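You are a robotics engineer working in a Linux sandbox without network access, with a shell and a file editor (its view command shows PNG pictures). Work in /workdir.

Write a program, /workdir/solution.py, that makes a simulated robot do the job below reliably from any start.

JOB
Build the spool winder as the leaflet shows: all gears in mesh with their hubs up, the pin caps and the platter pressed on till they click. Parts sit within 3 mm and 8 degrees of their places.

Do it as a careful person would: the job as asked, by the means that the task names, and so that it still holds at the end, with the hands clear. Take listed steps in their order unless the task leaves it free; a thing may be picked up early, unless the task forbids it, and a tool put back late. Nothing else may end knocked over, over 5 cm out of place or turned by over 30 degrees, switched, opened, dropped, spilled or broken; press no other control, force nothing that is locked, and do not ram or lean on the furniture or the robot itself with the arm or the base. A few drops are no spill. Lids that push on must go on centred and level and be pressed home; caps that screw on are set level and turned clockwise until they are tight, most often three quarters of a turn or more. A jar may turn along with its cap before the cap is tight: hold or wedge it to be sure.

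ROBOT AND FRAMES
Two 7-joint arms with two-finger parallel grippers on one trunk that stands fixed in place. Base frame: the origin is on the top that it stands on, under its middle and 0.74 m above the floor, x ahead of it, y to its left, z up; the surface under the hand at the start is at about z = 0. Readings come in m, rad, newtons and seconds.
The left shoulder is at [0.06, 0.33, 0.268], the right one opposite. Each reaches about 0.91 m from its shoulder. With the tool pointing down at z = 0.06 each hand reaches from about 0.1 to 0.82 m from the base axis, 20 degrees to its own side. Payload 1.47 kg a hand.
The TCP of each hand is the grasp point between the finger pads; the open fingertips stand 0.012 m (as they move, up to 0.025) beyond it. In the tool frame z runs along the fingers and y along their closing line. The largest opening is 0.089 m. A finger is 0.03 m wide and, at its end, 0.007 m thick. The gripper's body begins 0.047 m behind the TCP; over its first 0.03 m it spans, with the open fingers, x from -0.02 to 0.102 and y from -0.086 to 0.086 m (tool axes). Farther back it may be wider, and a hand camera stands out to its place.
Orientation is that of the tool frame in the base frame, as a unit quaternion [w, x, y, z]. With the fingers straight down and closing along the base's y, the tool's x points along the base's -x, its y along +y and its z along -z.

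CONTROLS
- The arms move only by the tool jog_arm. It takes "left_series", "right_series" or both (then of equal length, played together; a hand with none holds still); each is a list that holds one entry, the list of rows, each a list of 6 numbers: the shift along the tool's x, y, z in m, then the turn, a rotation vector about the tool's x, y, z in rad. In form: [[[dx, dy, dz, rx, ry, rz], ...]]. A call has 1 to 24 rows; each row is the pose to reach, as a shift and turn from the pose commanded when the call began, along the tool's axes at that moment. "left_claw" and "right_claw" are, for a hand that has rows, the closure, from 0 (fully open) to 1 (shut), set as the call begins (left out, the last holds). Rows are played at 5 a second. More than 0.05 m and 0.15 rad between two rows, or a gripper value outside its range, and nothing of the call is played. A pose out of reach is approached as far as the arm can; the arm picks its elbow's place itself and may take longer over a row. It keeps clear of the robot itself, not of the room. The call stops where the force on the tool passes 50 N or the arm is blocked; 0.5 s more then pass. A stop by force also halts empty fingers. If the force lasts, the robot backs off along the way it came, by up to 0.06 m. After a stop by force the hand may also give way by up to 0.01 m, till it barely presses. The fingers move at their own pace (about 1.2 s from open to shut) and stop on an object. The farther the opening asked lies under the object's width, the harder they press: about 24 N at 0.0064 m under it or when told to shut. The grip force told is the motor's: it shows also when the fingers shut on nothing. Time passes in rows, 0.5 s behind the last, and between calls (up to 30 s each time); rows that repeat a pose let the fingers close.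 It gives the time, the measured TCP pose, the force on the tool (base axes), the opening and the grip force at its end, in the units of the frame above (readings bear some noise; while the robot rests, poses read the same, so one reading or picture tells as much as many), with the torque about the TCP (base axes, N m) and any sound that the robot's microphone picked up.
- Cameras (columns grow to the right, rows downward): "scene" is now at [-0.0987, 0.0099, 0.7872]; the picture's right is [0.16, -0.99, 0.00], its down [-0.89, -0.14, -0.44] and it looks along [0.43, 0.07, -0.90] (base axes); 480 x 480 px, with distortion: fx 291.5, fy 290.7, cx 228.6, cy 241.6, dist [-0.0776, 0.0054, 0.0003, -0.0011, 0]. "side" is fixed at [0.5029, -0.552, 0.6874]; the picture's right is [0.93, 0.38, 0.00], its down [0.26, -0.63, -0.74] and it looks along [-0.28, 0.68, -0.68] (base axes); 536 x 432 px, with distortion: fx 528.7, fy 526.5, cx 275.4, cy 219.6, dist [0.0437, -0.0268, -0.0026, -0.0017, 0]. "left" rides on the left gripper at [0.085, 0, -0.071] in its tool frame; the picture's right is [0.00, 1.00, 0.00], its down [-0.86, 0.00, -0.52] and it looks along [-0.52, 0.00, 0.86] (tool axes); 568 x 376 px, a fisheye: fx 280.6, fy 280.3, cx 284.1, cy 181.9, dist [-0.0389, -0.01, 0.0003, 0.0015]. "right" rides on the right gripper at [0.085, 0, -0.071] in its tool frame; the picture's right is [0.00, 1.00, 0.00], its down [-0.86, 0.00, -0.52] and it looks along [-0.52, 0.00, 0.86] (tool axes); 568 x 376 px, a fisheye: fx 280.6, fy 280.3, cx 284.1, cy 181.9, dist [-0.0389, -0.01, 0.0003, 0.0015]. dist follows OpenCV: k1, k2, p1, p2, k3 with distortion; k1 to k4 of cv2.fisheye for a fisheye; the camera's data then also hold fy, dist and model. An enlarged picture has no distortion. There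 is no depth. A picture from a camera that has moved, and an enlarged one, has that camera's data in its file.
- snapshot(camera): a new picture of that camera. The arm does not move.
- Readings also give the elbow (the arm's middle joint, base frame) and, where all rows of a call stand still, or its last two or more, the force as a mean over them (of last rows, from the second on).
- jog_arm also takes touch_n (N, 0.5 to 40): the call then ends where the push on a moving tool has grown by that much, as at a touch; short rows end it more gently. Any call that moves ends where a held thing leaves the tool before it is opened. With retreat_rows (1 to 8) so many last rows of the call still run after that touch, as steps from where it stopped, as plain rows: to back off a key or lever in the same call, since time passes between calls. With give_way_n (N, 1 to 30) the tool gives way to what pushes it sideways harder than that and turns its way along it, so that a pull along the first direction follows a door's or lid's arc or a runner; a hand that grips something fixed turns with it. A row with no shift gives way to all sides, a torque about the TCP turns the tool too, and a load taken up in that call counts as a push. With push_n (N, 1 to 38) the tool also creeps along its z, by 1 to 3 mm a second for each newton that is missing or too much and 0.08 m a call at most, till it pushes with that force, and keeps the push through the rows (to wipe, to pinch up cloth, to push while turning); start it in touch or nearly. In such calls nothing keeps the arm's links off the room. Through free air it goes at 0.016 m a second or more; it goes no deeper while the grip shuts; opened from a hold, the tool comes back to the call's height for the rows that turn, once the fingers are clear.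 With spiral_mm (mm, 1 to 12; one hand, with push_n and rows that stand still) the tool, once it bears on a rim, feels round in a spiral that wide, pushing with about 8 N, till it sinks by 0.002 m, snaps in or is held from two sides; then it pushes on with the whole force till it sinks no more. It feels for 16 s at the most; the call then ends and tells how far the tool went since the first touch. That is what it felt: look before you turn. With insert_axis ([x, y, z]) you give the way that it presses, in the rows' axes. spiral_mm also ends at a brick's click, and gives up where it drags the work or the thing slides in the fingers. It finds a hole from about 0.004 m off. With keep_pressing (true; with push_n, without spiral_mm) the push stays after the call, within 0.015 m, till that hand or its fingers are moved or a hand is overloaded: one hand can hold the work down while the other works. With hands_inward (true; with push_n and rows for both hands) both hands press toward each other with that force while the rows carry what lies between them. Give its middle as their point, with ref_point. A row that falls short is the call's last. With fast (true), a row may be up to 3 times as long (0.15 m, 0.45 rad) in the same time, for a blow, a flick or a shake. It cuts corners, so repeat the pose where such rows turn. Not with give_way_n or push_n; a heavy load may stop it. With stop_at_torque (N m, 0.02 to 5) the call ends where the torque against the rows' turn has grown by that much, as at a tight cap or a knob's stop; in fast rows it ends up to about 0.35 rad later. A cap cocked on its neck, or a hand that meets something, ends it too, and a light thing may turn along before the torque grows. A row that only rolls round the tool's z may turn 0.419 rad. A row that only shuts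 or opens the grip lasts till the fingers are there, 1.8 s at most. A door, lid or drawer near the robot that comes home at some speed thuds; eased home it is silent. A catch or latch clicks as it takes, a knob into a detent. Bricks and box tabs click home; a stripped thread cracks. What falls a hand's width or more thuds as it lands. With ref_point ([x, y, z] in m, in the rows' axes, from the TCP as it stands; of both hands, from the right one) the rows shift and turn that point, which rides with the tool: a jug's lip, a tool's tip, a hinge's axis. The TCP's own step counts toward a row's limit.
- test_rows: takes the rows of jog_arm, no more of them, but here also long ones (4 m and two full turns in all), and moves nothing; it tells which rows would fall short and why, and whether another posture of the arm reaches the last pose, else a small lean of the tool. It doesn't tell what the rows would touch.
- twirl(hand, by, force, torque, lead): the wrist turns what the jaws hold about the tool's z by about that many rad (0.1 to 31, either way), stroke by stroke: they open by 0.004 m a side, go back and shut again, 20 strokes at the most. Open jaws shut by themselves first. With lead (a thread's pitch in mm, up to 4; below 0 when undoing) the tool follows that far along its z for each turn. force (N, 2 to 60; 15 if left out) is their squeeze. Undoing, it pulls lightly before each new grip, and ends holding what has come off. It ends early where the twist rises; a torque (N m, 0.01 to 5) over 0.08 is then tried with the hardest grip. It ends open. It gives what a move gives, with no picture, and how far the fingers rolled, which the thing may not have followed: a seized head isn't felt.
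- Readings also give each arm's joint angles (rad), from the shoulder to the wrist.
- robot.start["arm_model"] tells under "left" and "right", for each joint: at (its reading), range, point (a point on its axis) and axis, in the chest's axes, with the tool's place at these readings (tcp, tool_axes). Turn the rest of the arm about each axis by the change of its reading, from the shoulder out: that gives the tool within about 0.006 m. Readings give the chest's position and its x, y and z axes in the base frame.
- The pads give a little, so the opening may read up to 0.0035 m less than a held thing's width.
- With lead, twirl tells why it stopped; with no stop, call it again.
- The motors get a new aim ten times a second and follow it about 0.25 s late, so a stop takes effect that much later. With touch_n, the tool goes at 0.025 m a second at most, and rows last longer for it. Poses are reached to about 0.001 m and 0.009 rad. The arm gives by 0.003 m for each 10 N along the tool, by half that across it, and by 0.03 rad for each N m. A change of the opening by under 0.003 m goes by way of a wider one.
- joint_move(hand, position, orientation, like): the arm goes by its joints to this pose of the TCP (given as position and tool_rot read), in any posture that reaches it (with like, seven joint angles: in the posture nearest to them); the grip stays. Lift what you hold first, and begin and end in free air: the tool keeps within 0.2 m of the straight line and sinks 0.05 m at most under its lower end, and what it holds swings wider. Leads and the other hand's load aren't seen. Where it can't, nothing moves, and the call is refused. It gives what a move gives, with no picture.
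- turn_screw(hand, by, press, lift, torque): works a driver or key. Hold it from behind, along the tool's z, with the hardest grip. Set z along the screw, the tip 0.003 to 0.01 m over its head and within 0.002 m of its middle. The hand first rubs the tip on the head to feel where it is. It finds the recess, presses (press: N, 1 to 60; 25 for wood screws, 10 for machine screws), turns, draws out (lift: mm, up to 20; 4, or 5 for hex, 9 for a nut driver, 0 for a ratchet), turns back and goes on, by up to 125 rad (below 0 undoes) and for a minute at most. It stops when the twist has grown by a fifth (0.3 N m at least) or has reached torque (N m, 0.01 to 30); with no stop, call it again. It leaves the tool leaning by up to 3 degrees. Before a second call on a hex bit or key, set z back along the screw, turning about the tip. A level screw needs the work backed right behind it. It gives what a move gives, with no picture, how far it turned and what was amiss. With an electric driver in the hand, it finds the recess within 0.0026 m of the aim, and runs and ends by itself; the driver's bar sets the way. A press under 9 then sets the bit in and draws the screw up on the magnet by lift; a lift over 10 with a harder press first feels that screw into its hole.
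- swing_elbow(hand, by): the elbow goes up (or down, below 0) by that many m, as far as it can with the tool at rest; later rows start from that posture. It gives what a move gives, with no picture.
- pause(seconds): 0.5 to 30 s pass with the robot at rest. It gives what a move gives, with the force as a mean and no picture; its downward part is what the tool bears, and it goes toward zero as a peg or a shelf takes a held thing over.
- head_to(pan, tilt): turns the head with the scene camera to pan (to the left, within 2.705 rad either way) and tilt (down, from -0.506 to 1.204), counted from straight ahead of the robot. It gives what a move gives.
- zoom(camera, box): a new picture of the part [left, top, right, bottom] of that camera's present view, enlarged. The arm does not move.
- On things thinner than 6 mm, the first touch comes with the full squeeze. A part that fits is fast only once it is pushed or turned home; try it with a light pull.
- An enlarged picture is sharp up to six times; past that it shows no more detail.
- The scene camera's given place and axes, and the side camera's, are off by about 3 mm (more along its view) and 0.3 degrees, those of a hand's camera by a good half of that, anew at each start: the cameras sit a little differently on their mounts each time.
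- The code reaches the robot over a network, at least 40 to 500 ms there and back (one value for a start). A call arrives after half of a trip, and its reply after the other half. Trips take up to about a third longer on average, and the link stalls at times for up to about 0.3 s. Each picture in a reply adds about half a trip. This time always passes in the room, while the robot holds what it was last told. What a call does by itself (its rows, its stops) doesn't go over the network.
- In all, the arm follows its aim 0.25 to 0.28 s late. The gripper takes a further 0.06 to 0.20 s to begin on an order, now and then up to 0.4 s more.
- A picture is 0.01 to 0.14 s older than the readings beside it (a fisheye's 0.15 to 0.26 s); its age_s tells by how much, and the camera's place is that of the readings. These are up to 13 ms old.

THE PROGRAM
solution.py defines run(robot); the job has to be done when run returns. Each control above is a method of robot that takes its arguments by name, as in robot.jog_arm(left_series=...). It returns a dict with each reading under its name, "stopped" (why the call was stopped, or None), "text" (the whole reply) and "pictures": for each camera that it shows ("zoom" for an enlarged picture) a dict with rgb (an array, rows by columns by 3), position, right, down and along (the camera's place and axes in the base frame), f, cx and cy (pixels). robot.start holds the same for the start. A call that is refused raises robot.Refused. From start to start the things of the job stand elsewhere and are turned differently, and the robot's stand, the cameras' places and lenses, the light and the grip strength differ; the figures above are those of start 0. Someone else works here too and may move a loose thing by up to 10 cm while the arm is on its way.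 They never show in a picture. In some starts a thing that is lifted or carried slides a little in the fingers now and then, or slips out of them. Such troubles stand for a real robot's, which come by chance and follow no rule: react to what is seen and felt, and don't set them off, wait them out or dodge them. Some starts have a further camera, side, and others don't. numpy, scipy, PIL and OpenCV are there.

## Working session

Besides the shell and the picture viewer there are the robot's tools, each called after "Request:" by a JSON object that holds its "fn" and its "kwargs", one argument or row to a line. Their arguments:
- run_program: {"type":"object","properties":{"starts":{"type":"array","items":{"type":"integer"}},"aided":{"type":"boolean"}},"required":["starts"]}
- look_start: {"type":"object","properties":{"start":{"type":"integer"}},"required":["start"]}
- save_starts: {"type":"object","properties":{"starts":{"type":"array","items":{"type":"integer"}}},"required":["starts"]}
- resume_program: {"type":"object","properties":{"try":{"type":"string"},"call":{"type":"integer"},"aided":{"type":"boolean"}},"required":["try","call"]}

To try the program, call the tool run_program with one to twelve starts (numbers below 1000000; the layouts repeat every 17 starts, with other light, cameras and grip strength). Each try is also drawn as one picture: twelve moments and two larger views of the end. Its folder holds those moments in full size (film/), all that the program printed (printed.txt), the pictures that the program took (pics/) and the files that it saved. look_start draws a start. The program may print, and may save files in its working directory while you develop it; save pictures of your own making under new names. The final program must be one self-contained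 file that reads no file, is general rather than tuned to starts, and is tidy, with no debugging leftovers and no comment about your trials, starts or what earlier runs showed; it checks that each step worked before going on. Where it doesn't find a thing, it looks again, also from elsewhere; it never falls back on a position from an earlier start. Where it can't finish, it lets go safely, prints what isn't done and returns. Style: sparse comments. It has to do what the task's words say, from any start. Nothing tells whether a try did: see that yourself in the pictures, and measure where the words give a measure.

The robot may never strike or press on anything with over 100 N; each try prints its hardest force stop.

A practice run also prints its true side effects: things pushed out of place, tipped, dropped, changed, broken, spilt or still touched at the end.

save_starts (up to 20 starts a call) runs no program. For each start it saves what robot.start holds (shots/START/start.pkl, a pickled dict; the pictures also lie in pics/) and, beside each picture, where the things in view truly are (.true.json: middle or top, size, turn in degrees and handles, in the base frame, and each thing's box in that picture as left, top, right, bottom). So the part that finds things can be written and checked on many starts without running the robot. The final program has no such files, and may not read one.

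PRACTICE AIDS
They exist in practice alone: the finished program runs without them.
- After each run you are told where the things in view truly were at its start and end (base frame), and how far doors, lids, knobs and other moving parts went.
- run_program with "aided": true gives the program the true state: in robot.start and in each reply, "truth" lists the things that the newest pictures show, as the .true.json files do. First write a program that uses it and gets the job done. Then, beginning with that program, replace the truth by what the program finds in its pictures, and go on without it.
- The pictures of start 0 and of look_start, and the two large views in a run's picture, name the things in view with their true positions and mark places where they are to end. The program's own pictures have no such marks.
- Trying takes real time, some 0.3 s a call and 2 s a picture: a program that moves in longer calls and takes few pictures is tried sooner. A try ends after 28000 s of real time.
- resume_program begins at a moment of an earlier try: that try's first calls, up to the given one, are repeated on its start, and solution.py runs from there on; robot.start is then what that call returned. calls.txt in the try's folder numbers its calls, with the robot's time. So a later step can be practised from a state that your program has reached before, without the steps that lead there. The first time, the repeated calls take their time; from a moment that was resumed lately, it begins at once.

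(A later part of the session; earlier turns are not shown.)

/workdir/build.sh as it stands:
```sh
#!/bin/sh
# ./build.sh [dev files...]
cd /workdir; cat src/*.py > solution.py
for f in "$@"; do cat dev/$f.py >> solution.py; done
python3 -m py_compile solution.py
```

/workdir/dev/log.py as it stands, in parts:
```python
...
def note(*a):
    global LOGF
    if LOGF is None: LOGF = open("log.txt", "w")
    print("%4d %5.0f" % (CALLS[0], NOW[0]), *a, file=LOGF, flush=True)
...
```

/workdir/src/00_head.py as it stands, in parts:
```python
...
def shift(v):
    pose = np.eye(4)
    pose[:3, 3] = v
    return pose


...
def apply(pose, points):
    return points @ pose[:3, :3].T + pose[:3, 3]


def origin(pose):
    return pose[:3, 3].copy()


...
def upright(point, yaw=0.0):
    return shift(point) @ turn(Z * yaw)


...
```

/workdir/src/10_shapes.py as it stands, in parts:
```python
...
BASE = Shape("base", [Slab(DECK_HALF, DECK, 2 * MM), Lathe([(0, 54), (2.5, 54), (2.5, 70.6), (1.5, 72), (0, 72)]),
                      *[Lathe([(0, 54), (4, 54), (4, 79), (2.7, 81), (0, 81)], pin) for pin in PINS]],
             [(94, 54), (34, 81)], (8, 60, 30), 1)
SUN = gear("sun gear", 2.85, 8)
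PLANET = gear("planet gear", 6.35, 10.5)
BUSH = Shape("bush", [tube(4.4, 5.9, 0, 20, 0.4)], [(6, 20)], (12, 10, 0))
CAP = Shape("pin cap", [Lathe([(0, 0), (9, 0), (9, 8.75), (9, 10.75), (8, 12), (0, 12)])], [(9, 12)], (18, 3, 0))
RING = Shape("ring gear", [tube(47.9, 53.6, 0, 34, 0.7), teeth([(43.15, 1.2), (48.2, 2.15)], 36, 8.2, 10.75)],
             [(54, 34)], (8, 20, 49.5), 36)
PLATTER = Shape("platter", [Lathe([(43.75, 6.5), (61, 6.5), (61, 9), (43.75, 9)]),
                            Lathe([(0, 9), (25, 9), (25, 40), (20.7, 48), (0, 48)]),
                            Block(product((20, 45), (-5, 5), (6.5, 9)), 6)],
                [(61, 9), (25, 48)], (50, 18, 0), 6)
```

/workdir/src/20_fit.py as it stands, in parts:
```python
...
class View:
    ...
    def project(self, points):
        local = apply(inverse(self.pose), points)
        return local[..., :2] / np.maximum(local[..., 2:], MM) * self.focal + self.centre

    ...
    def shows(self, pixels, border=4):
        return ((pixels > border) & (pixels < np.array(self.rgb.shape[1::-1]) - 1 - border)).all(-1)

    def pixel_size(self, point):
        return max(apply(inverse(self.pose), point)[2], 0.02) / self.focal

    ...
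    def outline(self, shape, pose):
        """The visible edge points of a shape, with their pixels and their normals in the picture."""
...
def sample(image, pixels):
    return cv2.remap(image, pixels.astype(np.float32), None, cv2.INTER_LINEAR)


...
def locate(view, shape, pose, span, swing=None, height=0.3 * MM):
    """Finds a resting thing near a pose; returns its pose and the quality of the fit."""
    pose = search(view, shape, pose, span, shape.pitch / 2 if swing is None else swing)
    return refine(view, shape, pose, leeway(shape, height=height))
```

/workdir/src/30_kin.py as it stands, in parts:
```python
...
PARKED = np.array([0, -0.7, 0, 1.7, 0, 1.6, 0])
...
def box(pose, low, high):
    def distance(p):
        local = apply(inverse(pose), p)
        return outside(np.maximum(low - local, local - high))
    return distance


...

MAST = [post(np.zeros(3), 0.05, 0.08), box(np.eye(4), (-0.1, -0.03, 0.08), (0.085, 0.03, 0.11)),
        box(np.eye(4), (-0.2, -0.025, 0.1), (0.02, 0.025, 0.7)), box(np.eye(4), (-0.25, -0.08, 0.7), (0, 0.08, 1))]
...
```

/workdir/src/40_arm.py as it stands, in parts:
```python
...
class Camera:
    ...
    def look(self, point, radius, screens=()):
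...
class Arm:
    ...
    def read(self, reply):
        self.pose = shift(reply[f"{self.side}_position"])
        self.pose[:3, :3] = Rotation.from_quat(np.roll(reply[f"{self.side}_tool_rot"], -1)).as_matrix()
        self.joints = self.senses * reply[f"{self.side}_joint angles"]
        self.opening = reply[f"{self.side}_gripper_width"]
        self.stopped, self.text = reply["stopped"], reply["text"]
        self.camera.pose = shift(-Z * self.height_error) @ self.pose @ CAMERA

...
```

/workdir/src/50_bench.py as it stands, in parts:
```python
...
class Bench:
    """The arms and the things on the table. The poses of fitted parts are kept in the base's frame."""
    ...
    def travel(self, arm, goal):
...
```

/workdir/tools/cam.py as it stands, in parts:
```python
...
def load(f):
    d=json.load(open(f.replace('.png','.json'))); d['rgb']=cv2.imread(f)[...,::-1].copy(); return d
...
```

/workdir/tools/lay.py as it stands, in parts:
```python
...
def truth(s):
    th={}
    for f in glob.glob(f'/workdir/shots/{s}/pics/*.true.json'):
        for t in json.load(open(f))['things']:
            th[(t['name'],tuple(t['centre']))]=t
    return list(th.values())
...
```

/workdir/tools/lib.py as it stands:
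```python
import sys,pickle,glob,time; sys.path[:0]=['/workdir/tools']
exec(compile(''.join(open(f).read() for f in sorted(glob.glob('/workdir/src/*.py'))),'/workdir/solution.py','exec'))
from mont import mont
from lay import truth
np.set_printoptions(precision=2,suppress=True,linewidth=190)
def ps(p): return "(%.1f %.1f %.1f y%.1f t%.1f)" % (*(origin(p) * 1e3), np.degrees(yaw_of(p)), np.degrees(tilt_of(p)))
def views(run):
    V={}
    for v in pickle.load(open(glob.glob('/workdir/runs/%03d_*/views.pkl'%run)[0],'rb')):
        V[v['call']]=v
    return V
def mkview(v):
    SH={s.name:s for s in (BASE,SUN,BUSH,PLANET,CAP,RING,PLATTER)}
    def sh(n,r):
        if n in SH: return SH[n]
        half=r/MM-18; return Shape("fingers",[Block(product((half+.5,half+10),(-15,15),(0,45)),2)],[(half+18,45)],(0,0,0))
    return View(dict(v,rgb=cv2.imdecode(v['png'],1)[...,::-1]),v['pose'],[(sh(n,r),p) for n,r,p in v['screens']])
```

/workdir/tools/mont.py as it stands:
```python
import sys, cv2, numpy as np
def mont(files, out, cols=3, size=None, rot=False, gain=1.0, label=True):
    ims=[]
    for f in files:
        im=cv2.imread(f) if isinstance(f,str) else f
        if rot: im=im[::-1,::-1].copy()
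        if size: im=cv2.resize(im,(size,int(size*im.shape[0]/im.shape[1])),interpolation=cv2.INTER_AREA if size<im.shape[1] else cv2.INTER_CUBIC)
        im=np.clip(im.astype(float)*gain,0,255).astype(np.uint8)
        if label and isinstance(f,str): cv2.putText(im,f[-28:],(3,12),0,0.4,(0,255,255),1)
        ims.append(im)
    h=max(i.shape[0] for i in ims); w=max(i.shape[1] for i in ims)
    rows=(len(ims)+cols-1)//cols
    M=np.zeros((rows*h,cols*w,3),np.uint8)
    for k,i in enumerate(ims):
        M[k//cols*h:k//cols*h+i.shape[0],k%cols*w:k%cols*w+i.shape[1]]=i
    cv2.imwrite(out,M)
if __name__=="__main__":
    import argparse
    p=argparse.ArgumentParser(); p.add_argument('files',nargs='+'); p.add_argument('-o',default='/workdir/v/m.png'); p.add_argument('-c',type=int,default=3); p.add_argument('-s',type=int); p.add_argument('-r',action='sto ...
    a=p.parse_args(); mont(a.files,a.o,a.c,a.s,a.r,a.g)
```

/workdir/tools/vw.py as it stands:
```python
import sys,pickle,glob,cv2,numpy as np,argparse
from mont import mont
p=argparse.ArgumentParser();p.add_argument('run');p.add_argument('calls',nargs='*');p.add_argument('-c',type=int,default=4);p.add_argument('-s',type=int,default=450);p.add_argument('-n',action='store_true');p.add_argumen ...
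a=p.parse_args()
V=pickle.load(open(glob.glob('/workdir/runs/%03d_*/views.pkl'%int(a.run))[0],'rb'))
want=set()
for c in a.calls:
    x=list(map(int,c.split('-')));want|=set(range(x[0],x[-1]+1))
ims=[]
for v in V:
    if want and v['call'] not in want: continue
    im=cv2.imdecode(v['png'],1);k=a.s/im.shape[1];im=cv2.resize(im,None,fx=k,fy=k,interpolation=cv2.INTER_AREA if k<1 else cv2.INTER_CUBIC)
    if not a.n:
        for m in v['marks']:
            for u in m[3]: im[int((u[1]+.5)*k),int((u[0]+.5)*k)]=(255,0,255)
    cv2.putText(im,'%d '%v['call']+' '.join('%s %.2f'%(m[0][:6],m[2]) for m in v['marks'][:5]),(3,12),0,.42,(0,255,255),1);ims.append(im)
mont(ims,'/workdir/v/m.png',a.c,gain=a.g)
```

View /workdir/v/m.png

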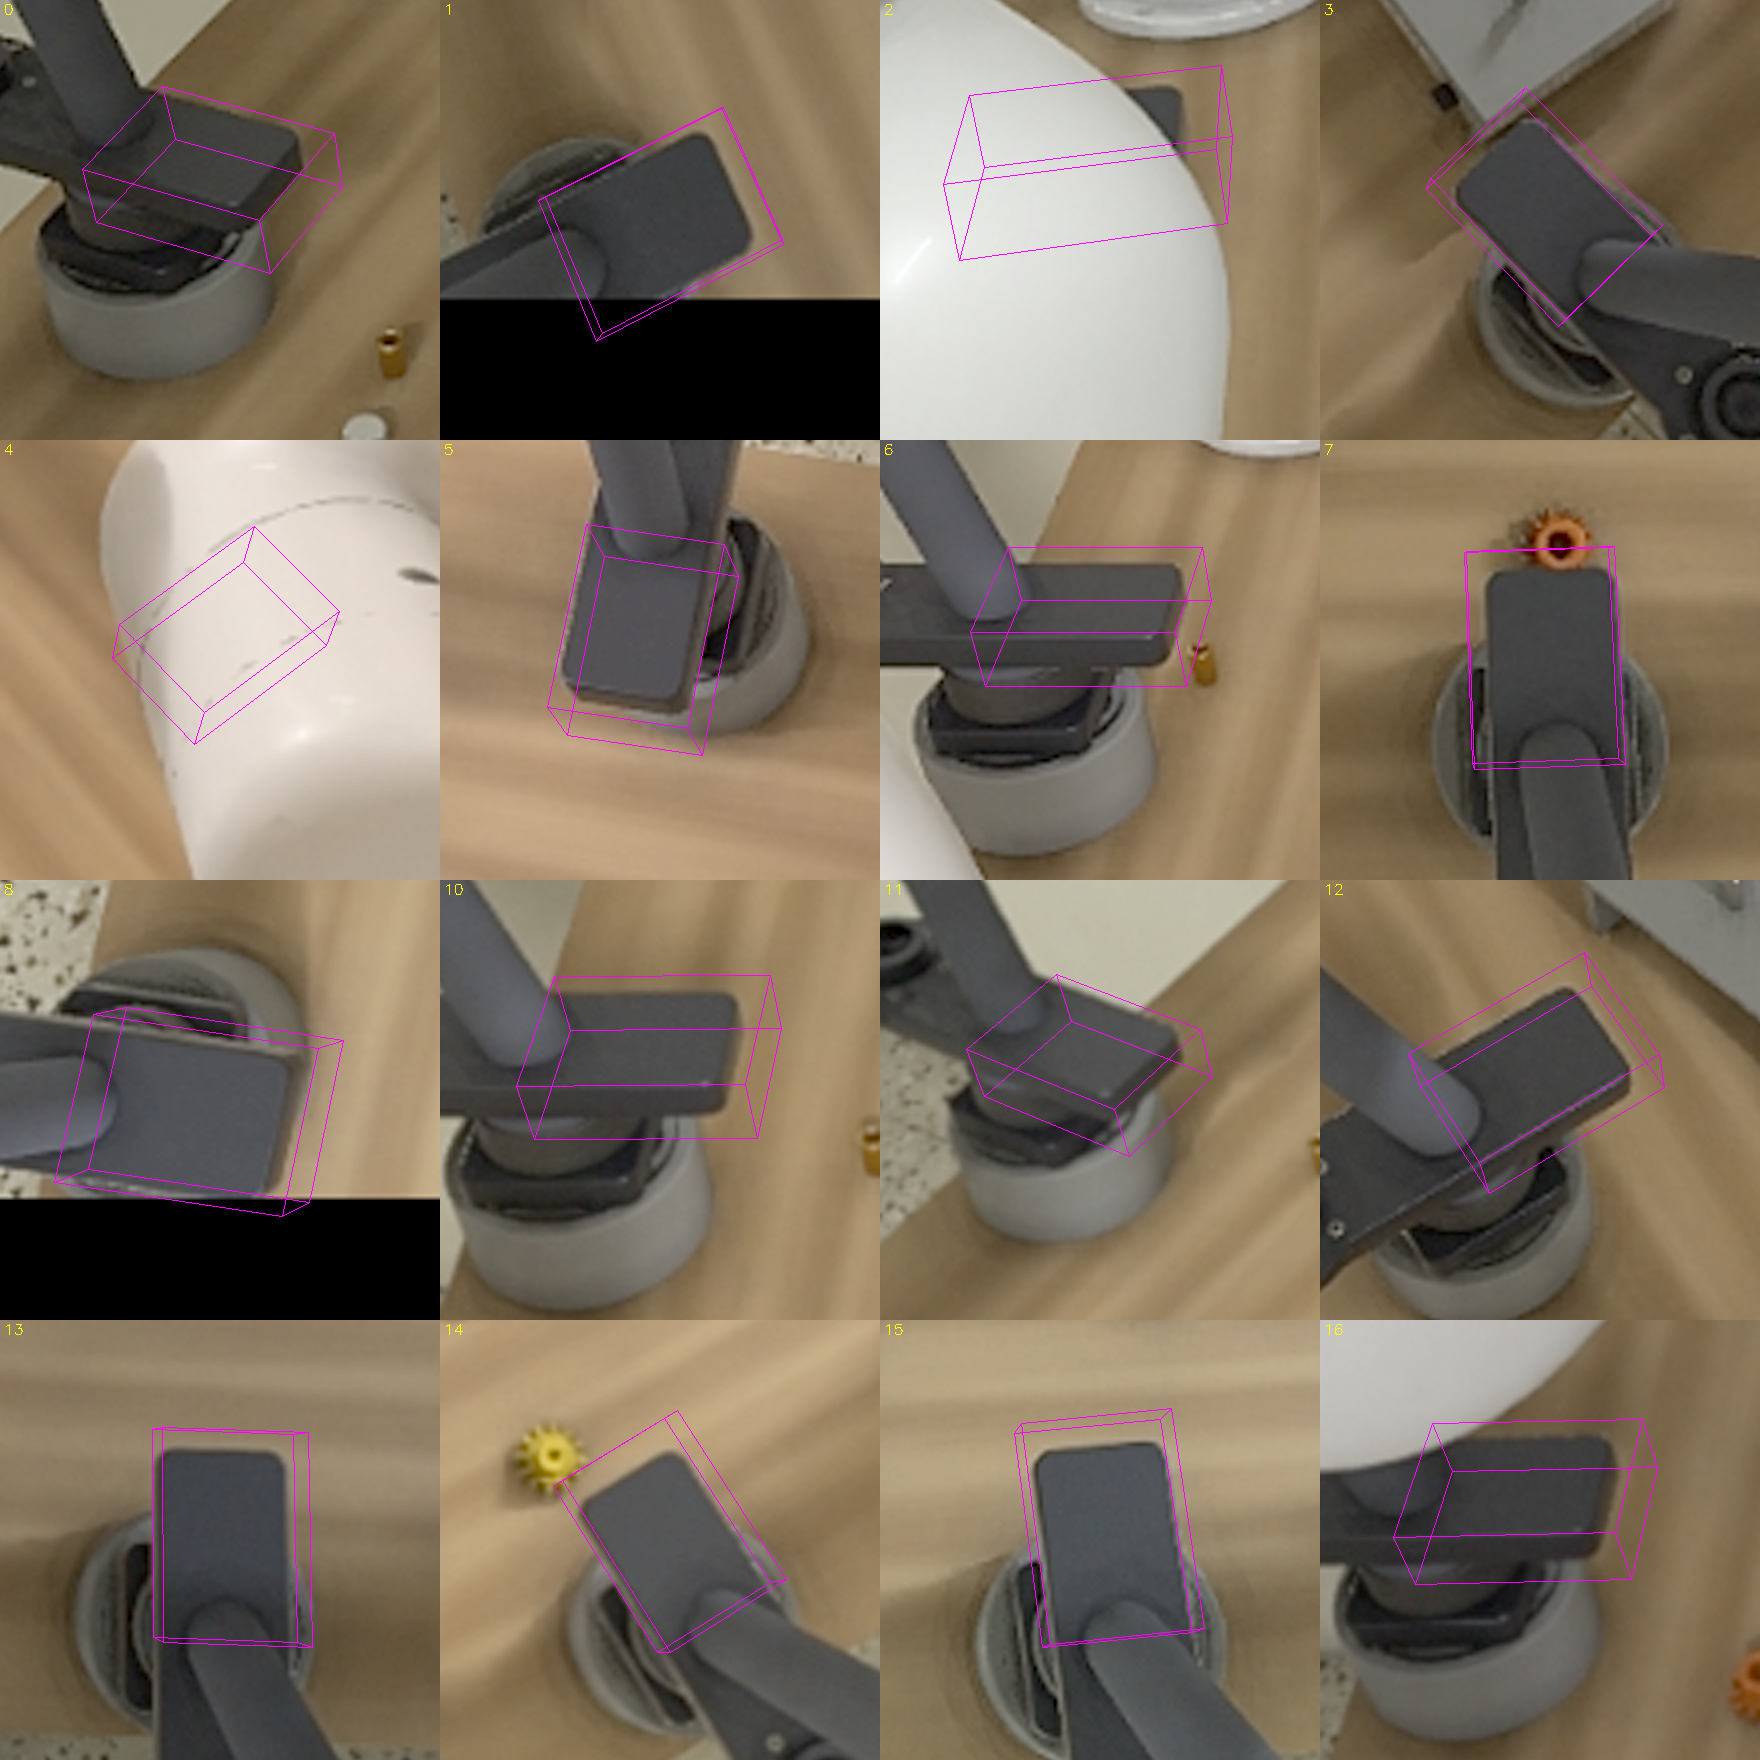

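```bash
cd /workdir; sed -i 's/(-0.1, -0.03, 0.08), (0.085, 0.03, 0.11)/(-0.1, -0.025, 0.085), (0.076, 0.025, 0.105)/' src/30_kin.py; cat > dev/t.py <<'E'

SAVE_PNG = True
def main(robot):
    bench = Bench(robot)
    bench.room = [box(np.eye(4), (-1, .49, 0), (2, 2, 2)), box(np.eye(4), (.48, -1, 0), (2, 2, .28))]
    for arm in bench.arms[::-1]: bench.travel(arm, PARKED)
    for cam in (bench.arms[0].camera, bench.arms[1].camera, Camera(robot, "scene")):
        for x, y, r in [(.38, .2, .6)] + [(x, y, .18) for x in (.15, .45) for y in (-.2, .07, .33, .58)]:
            try: v = cam.look(np.array([x, y, 0]), r)
            except Trouble: continue
            v.call = CALLS[0]; v.marks = [(cam.name, (x, y, r), 0, [])]; VIEWS.append(v)
    note([a.joints for a in bench.arms])
E
./build.sh log t
```

```text
(no output)
```

Request:
{"fn": "run_program", "kwargs": {
  "starts": [17,18,22,24],
  "aided": true
}}

```text
start 17: the program ran to its end; ended at 15 s after 31 calls; force stops 0; side effects: none; picture: runs/018_start17/film.png
truly, at the start (base frame, m): winder base middle [0.309, 0.028, 0.041], turned 131.0 degrees; sun gear middle [0.227, -0.131, 0.01], turned 107.0 degrees; bronze bush middle [0.146, -0.238, 0.01], turned -35.0 degrees; planet gear middle [0.451, 0.047, 0.01], turned -19.0 degrees; bronze bush middle [0.118, 0.001, 0.01], turned -107.0 degrees; planet gear middle [0.233, -0.227, 0.01], turned 93.0 degrees; bronze bush middle [0.227, 0.208, 0.01], turned 23.0 degrees; planet gear middle [0.365, -0.154, 0.01], turned -165.0 degrees; ring gear middle [0.133, 0.212, 0.017], turned 8.0 degrees; pin cap middle [0.129, -0.043, 0.006], turned -74.0 degrees; pin cap middle [0.181, -0.032, 0.006], turned 52.0 degrees; pin cap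 middle [0.412, 0.158, 0.006], turned 168.0 degrees; spool platter middle [0.365, 0.301, 0.024], turned -1.0 degrees; spool winder leaflet middle [0.592, 0.111, 0.133], turned -90.0 degrees; radio module middle [0.353, -0.332, 0.019], turned -96.0 degrees
truly, at the end (base frame, m): winder base middle [0.309, 0.028, 0.041], turned 131.0 degrees; sun gear middle [0.227, -0.131, 0.01], turned 107.0 degrees; bronze bush middle [0.146, -0.238, 0.01], turned -35.0 degrees; planet gear middle [0.451, 0.047, 0.01], turned -19.0 degrees; bronze bush middle [0.118, 0.001, 0.01], turned -107.0 degrees; planet gear middle [0.233, -0.227, 0.01], turned 93.0 degrees; bronze bush middle [0.227, 0.208, 0.01], turned 23.0 degrees; planet gear middle [0.365, -0.154, 0.01], turned -165.0 degrees; ring gear middle [0.133, 0.212, 0.017], turned 8.0 degrees; pin cap middle [0.129, -0.043, 0.006], turned -74.0 degrees; pin cap middle [0.181, -0.032, 0.006], turned 52.0 degrees; pin cap middle [0.412, 0.158, 0.006], turned 168.0 degrees; spool platter middle [0.365, 0.301, 0.024], turned -1.0 degrees
calls 31 time 9.2 cpu 2

start 18: the program ran to its end; ended at 10 s after 30 calls; force stops 0; side effects: none; picture: runs/018_start18/film.png
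truly, at the start (base frame, m): winder base middle [0.377, 0.386, 0.041], turned 5.0 degrees; sun gear middle [0.414, 0.105, 0.01], turned 70.0 degrees; bronze bush middle [0.392, 0.181, 0.01], turned 150.0 degrees; planet gear middle [0.112, 0.121, 0.01], turned -112.0 degrees; bronze bush middle [0.21, 0.323, 0.01], turned 104.0 degrees; planet gear middle [0.494, 0.34, 0.01], turned 22.0 degrees; bronze bush middle [0.211, 0.354, 0.01], turned 127.0 degrees; planet gear middle [0.456, 0.233, 0.01], turned 5.0 degrees; ring gear middle [0.165, 0.486, 0.017], turned -38.0 degrees; pin cap middle [0.173, 0.213, 0.006], turned -63.0 degrees; pin cap middle [0.31, 0.147, 0.006], turned -5.0 degrees; pin cap middle [0.279, 0.096, 0.006], turned 142.0 degrees; spool platter middle [0.368, 0.588, 0.024], turned -61.0 degrees; radio module middle [0.403, -0.082, 0.019], turned -96.0 degrees; relay middle [0.403, -0.139, 0.012], turned -83.0 degrees; blade fuse middle [0.403, -0.199, 0.014], turned -90.0 degrees
truly, at the end (base frame, m): winder base middle [0.377, 0.386, 0.041], turned 5.0 degrees; sun gear middle [0.414, 0.105, 0.01], turned 70.0 degrees; bronze bush middle [0.392, 0.181, 0.01], turned 150.0 degrees; planet gear middle [0.112, 0.121, 0.01], turned -112.0 degrees; bronze bush middle [0.21, 0.323, 0.01], turned 104.0 degrees; planet gear middle [0.494, 0.34, 0.01], turned 22.0 degrees; bronze bush middle [0.211, 0.354, 0.01], turned 127.0 degrees; planet gear middle [0.456, 0.233, 0.01], turned 5.0 degrees; ring gear middle [0.165, 0.486, 0.017], turned -38.0 degrees; pin cap middle [0.173, 0.213, 0.006], turned -63.0 degrees; pin cap middle [0.31, 0.147, 0.006], turned -5.0 degrees; pin cap middle [0.279, 0.096, 0.006], turned 142.0 degrees; spool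 platter middle [0.368, 0.588, 0.024], turned -61.0 degrees
calls 30 time 7.9 cpu 2

start 22: the program ran to its end; ended at 13 s after 30 calls; force stops 0; side effects: none; picture: runs/018_start22/film.png
truly, at the start (base frame, m): winder base middle [0.394, 0.329, 0.041], turned -82.0 degrees; sun gear middle [0.386, 0.135, 0.01], turned 166.0 degrees; bronze bush middle [0.356, 0.074, 0.01], turned 100.0 degrees; planet gear middle [0.268, 0.318, 0.01], turned 76.0 degrees; bronze bush middle [0.233, 0.148, 0.01], turned 69.0 degrees; planet gear middle [0.181, 0.171, 0.01], turned -77.0 degrees; bronze bush middle [0.32, 0.107, 0.01], turned 53.0 degrees; planet gear middle [0.452, 0.039, 0.01], turned 40.0 degrees; ring gear middle [0.084, 0.493, 0.017], turned 129.0 degrees; pin cap middle [0.168, 0.263, 0.006], turned -96.0 degrees; pin cap middle [0.083, 0.176, 0.006], turned 58.0 degrees; pin cap middle [0.285, 0.151, 0.006], turned -71.0 degrees; spool platter middle [0.36, 0.529, 0.024], turned 164.0 degrees; radio module middle [0.353, -0.132, 0.019], turned -96.0 degrees; relay middle [0.353, -0.189, 0.012], turned -83.0 degrees; spool winder leaflet middle [0.592, 0.311, 0.133], turned -90.0 degrees
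truly, at the end (base frame, m): winder base middle [0.394, 0.329, 0.041], turned -82.0 degrees; sun gear middle [0.386, 0.135, 0.01], turned 166.0 degrees; bronze bush middle [0.356, 0.074, 0.01], turned 100.0 degrees; planet gear middle [0.268, 0.318, 0.01], turned 76.0 degrees; bronze bush middle [0.233, 0.148, 0.01], turned 69.0 degrees; planet gear middle [0.181, 0.171, 0.01], turned -77.0 degrees; bronze bush middle [0.32, 0.107, 0.01], turned 53.0 degrees; planet gear middle [0.452, 0.039, 0.01], turned 40.0 degrees; ring gear middle [0.084, 0.493, 0.017], turned 129.0 degrees; pin cap middle [0.168, 0.263, 0.006], turned -96.0 degrees; pin cap middle [0.083, 0.176, 0.006], turned 58.0 degrees; pin cap middle [0.285, 0.151, 0.006], turned -71.0 degrees; spool platter middle [0.36, 0.529, 0.024], turned 164.0 degrees
calls 30 time 7.8 cpu 2

start 24: the program ran to its end; ended at 15 s after 30 calls; force stops 0; side effects: none; picture: runs/018_start24/film.png
truly, at the start (base frame, m): winder base middle [0.209, 0.162, 0.041], turned 172.0 degrees; sun gear middle [0.311, -0.259, 0.01], turned -169.0 degrees; bronze bush middle [0.372, 0.028, 0.01], turned -141.0 degrees; planet gear middle [0.084, -0.01, 0.01], turned -15.0 degrees; bronze bush middle [0.298, -0.208, 0.01], turned -114.0 degrees; planet gear middle [0.311, 0.0, 0.01], turned 81.0 degrees; bronze bush middle [0.388, 0.166, 0.01], turned 119.0 degrees; planet gear middle [0.331, 0.189, 0.01], turned -144.0 degrees; ring gear middle [0.241, 0.37, 0.017], turned 127.0 degrees; pin cap middle [0.332, -0.164, 0.006], turned 99.0 degrees; pin cap middle [0.094, 0.154, 0.006], turned 103.0 degrees; pin cap middle [0.229, 0.021, 0.006], turned -133.0 degrees; spool platter middle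 [0.398, 0.294, 0.024], turned 90.0 degrees; spool winder leaflet middle [0.592, 0.111, 0.133], turned -90.0 degrees
truly, at the end (base frame, m): winder base middle [0.209, 0.162, 0.041], turned 172.0 degrees; sun gear middle [0.311, -0.259, 0.01], turned -169.0 degrees; bronze bush middle [0.372, 0.028, 0.01], turned -141.0 degrees; planet gear middle [0.084, -0.01, 0.01], turned -15.0 degrees; bronze bush middle [0.298, -0.208, 0.01], turned -114.0 degrees; planet gear middle [0.311, 0.0, 0.01], turned 81.0 degrees; bronze bush middle [0.388, 0.166, 0.01], turned 119.0 degrees; planet gear middle [0.331, 0.189, 0.01], turned -144.0 degrees; ring gear middle [0.241, 0.37, 0.017], turned 127.0 degrees; pin cap middle [0.332, -0.164, 0.006], turned 99.0 degrees; pin cap middle [0.094, 0.154, 0.006], turned 103.0 degrees; pin cap middle [0.229, 0.021, 0.006], turned -133.0 degrees; spool platter middle [0.398, 0.294, 0.024], turned 90.0 degrees
calls 30 time 8.5 cpu 1
```

```bash
cd /workdir && python3 - <<'E'
s=open('tools/lib.py').read()
s=s.replace('''def views(run):
    V={}
    for v in pickle.load(open(glob.glob('/workdir/runs/%03d_*/views.pkl'%run)[0],'rb')):''','''def folder(run):
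    """'s24' = newest try on start 24; 13 or '13' = run 13; '18s24' = both"""
    a,_,b=str(run).partition('s')
    return sorted(glob.glob('/workdir/runs/%s_start%s'%('%03d'%int(a) if a else '*',b or '*')))[-1]
def views(run):
    V={}
    for v in pickle.load(open(folder(run)+'/views.pkl','rb')):''')
open('tools/lib.py','w').write(s)
s=open('tools/vw.py').read()
s=s.replace("glob.glob('/workdir/runs/%03d_*/views.pkl'%int(a.run))[0]","folder(a.run)+'/views.pkl'").replace("from mont import mont","from lib import mont,folder")
open('tools/vw.py','w').write(s)
E
cat > /tmp/a.py <<'E'
import sys; sys.path[:0]=['/workdir/tools']
from lib import *
ims=[]
for s in (17,18,22,24):
    V=views('s%d'%s)
    for cam in('left','right','scene'):
        G=np.dstack([*np.meshgrid(np.arange(.68,-.05,-.0018),np.arange(.8,-.4,-.0018),indexing='ij')]); G=np.dstack([G,G[...,0]*0]); im=np.zeros(G.shape,np.uint8)
        for v in V.values():
            if v['marks'][0][0]==cam:
                w=mkview(v); u=w.project(G); m=w.shows(u); im[m]=sample(w.rgb,u)[m]
                if s==17 and cam!='right': print(cam,v['marks'][0][1],w.rgb.shape,'%.2f'%(w.pixel_size(np.r_[v['marks'][0][1][:2],0])*1e3))
        ims.append(im[...,::-1])
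mont(ims,'/workdir/v/m.png',3,gain=1.3)
E
python3 /tmp/a.py
```

```text
left (0.38, 0.2, 0.6) (568, 568, 3) 5.36
left (0.15, -0.2, 0.18) (568, 568, 3) 1.05
left (0.15, 0.07, 0.18) (568, 568, 3) 0.79
left (0.15, 0.33, 0.18) (568, 568, 3) 0.72
left (0.15, 0.58, 0.18) (568, 568, 3) 0.79
left (0.45, -0.2, 0.18) (568, 568, 3) 0.96
left (0.45, 0.07, 0.18) (568, 568, 3) 0.75
left (0.45, 0.33, 0.18) (568, 568, 3) 0.68
left (0.45, 0.58, 0.18) (568, 568, 3) 0.75
scene (0.38, 0.2, 0.6) (480, 480, 3) 2.77
scene (0.15, -0.2, 0.18) (480, 480, 3) 0.78
scene (0.15, 0.07, 0.18) (480, 480, 3) 0.76
scene (0.15, 0.33, 0.18) (480, 480, 3) 0.79
scene (0.15, 0.58, 0.18) (480, 480, 3) 0.81
scene (0.45, -0.2, 0.18) (480, 480, 3) 0.77
scene (0.45, 0.07, 0.18) (480, 480, 3) 0.76
scene (0.45, 0.33, 0.18) (480, 480, 3) 0.78
scene (0.45, 0.58, 0.18) (480, 480, 3) 0.83
```

View /workdir/v/m.png

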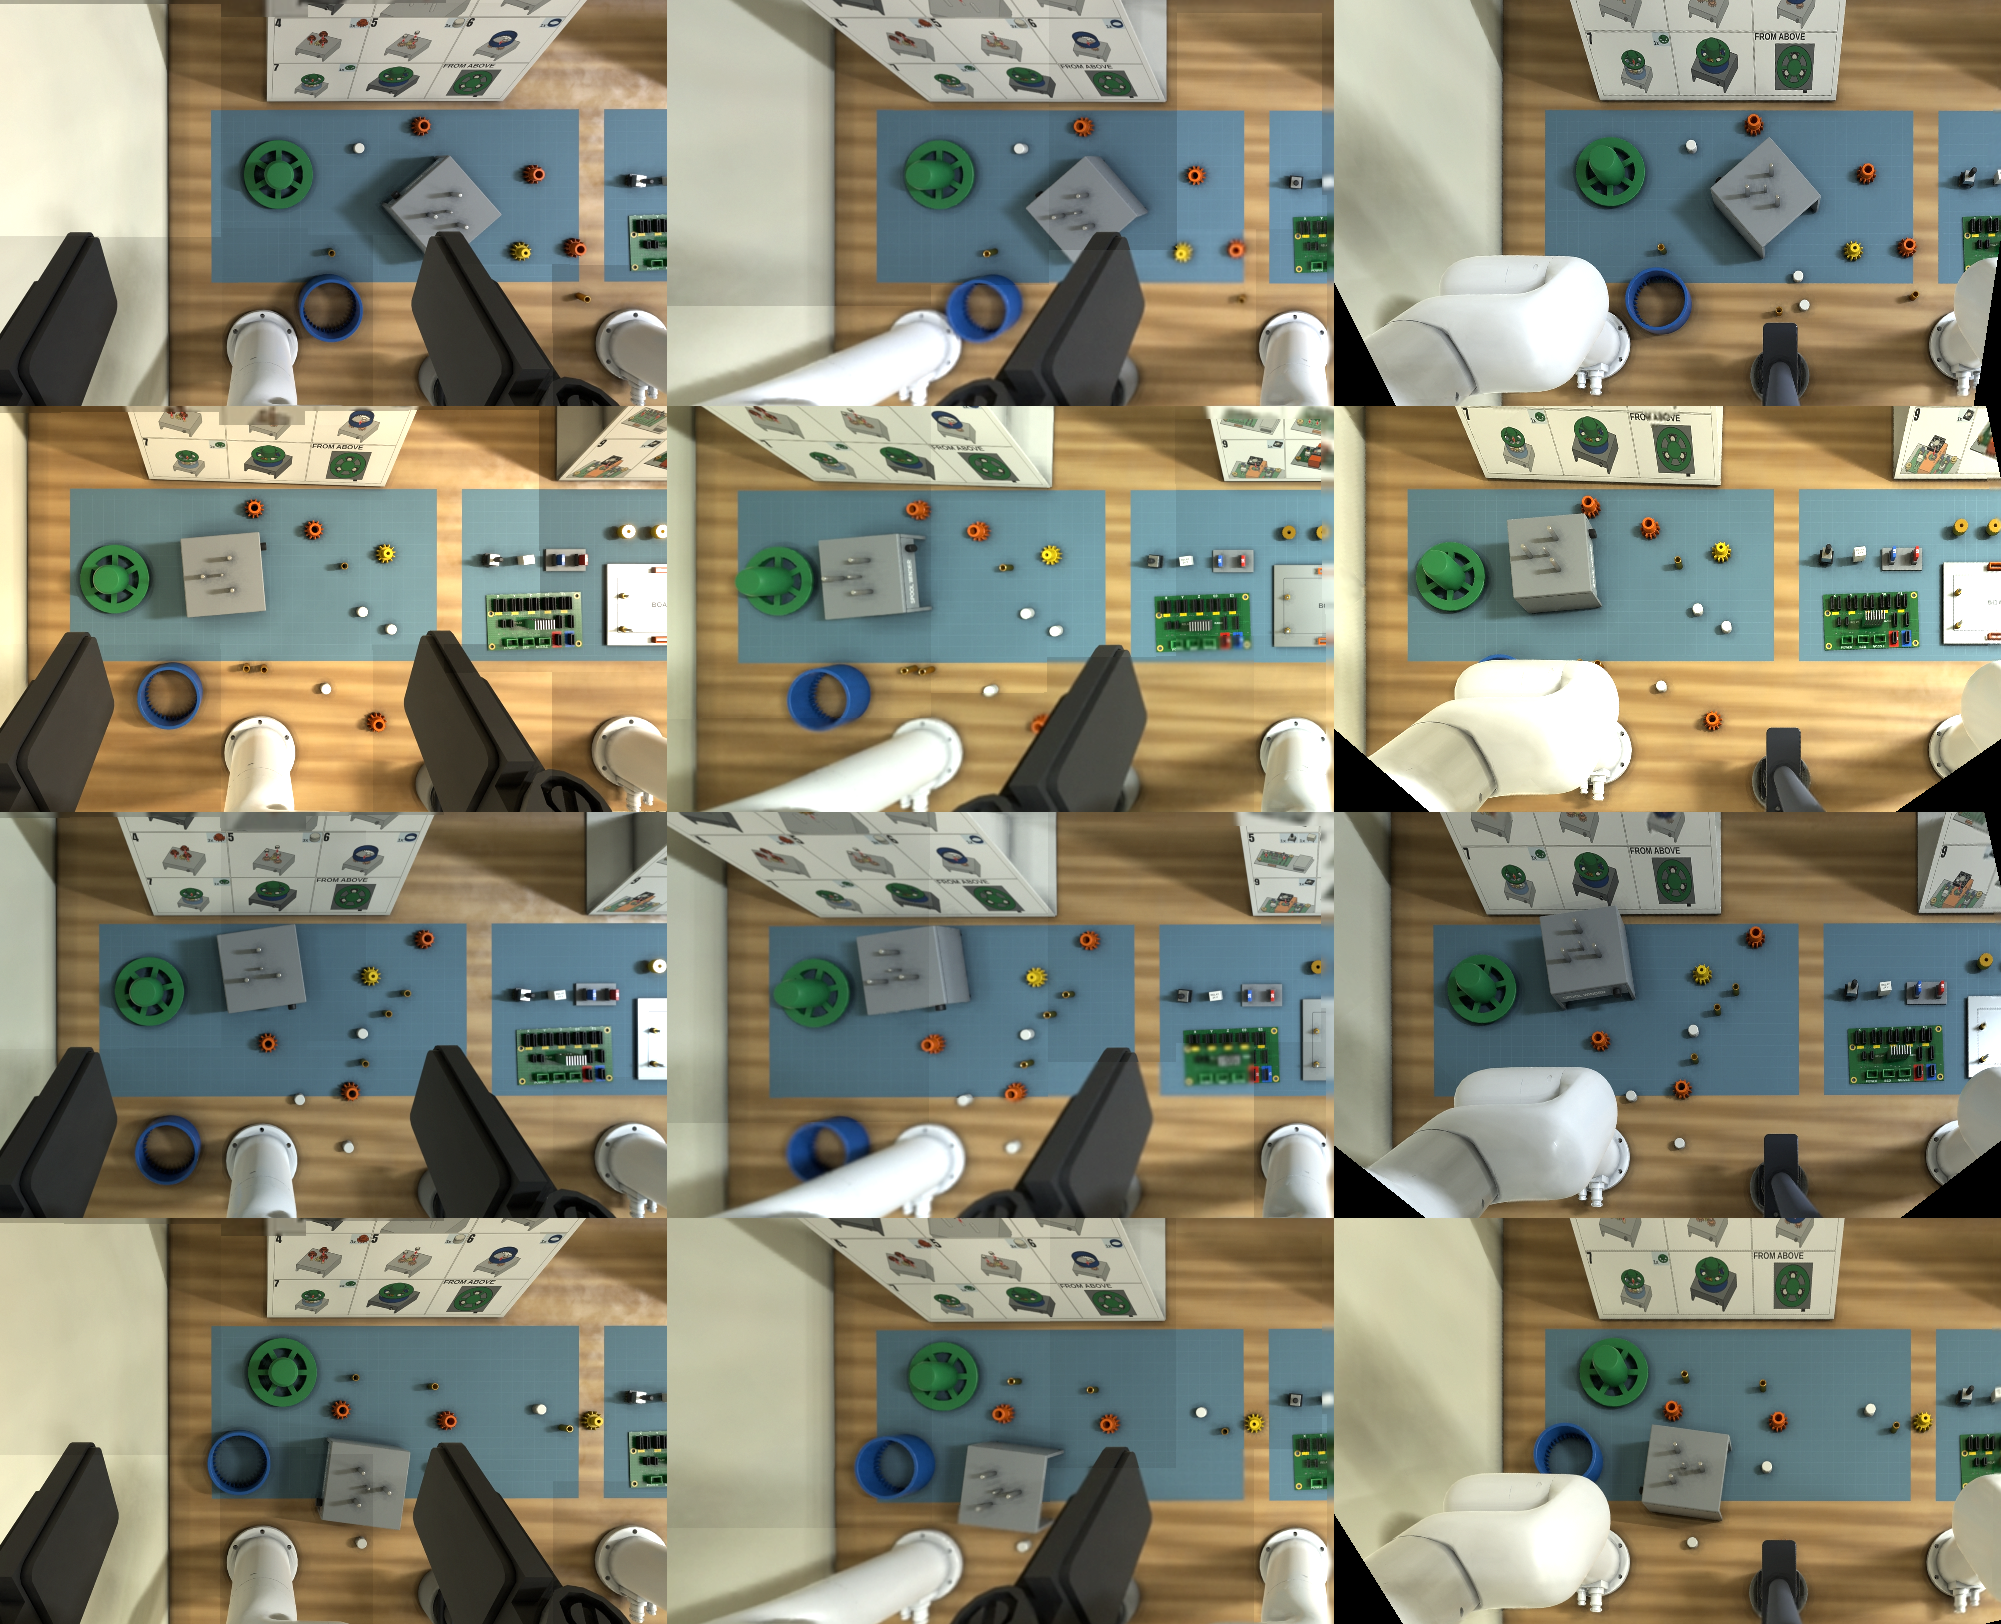

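```bash
cd /workdir; cat > /tmp/a.py <<'E'
import sys; sys.path[:0]=['/workdir/tools']
from lib import *
NAMES = {"winder base": BASE, "sun gear": SUN, "bronze bush": BUSH, "planet gear": PLANET, "pin cap": CAP, "ring gear": RING, "spool platter": PLATTER}
from collections import defaultdict
S=defaultdict(list); Q=defaultdict(list); ims=[]
for s in (17,18,22,24):
    for v in views('18s%d'%s).values():
        if v['marks'][0][1][2]>.2: continue
        w=mkview(v); hsv=cv2.cvtColor(cv2.blur(w.rgb.astype(np.float32),(3,3)),cv2.COLOR_RGB2HSV)
        for n,m in (('mat',(abs(hsv[...,0]-195)<25)&(hsv[...,1]>.15)&(hsv[...,1]<.6)),('wood',(abs(hsv[...,0]-35)<12)&(hsv[...,1]>.35))):
            if m.mean()>.1: S[n].append(np.percentile(hsv[m],[1,50,99],axis=0))
        for t in truth(s%17):
            sh=NAMES.get(t['name'])
            if not sh: continue
            p=upright([*t['centre'][:2],0],np.radians(t['yaw']-90))@shift(-X*.0045*(sh is BASE))
            if not w.shows(w.project(apply(p,sh.middle)),sh.reach/w.pixel_size(origin(p))): continue
            p,q=locate(w,sh,p,.012,.03 if sh is BASE else None); Q[sh.name].append(q)
            if q<.2: continue
            m=np.zeros(hsv.shape[:2],np.uint8); cv2.fillConvexPoly(m,cv2.convexHull(w.outline(sh,p)[1].round().astype(np.int32)),1)
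            if sh is RING: m&=hsv[...,1]>.55; m&=hsv[...,0]>100
            S[sh.name].append(np.percentile(hsv[m>0],[25,50,75],axis=0))
            if sh is BUSH:
                u=w.project(apply(p,sh.middle)); ims.append(cv2.warpAffine(w.rgb[...,::-1],np.array([[2.5,0,80-2.5*u[0]],[0,2.5,80-2.5*u[1]]]),(160,160)))
for n,a in S.items():
    a=np.array(a); print(n,len(a),'H',a[:,0,0].min().round(),np.percentile(a[:,1,0],[0,50,100]).round(),a[:,2,0].max().round(),'S',a[:,0,1].min().round(2),np.percentile(a[:,1,1],[0,50,100]),a[:,2,1].max().round(2),'V',np.percentile(a[:,1,2],[0,50,100]).round())
for n,a in Q.items(): print(n,(np.sort(a)*100).astype(int))
mont(ims,'/workdir/v/m.png',10,gain=1.3)
E
python3 /tmp/a.py
```

```text
mat 80 H 170.0 [174. 197. 203.] 219.0 S 0.15 [0.19 0.32 0.37] 0.59 V [ 56. 101. 143.]
wood 78 H 24.0 [33. 36. 39.] 46.0 S 0.35 [0.38 0.48 0.58] 0.9 V [ 71. 109. 176.]
sun gear 21 H 40.0 [45. 50. 52.] 77.0 S 0.27 [0.54 0.78 0.84] 0.9 V [ 71. 102. 150.]
bush 67 H 28.0 [ 32.  56. 112.] 185.0 S 0.06 [0.14 0.5  0.77] 0.93 V [ 38.  60. 166.]
planet gear 58 H 13.0 [17. 21. 30.] 201.0 S 0.29 [0.6  0.82 0.87] 0.94 V [ 58.  94. 131.]
ring gear 17 H 213.0 [213. 215. 218.] 222.0 S 0.6 [0.63 0.76 0.81] 0.83 V [ 64.  84. 107.]
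pin cap 72 H 38.0 [ 42.  95. 180.] 197.0 S 0.03 [0.03 0.08 0.19] 0.3 V [130. 162. 247.]
platter 16 H 125.0 [126. 138. 140.] 144.0 S 0.52 [0.55 0.59 0.63] 0.66 V [ 66.  79. 100.]
base 9 H 47.0 [ 48. 115. 189.] 193.0 S 0.05 [0.06 0.07 0.14] 0.14 V [ 81.  98. 130.]
sun gear [20 24 25 26 27 30 31 31 32 32 32 33 33 34 34 35 35 36 36 39 42]
bush [ 0  1  1  3  5 11 12 29 39 40 40 41 42 42 43 43 44 44 45 45 46 47 47 47 47 47 47 48 48 48 48 48 49 49 49 49 50 50 50 50 50 51 51 51 51 51 51 52 52 52 52 53 54 54 54 54 55 55 56 56 56 56 56
 57 57 57 58 60 61 61 62 63 66 67]
planet gear [ 0  1  1  1  1  9 15 19 20 24 25 26 26 27 27 27 28 28 29 29 29 30 30 30 30 31 31 31 32 32 32 33 33 33 33 33 33 33 34 34 34 35 35 35 35 36 36 36 36 37 37 37 39 39 40 40 41 41 41 42 42 42 42
 44 45 46]
pin cap [ 5  5  6  6  6  7  7  8  8  9 10 10 10 11 60 61 61 63 64 65 65 65 65 66 66 67 67 67 67 67 67 68 68 68 68 68 68 69 69 69 69 69 69 69 69 69 69 70 70 70 70 70 70 70 70 70 70 70 71 71 71 71 71
 71 71 71 71 71 71 72 72 72 72 72 72 72 73 73 73 73 73 73 73 73 74 75]
ring gear [ 4  6  6 34 41 45 46 47 49 49 49 51 53 54 55 56 58 58 59 60]
platter [50 50 51 52 52 56 56 57 57 58 59 63 65 66 69 73]
base [50 57 58 61 64 64 65 65 65]
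```

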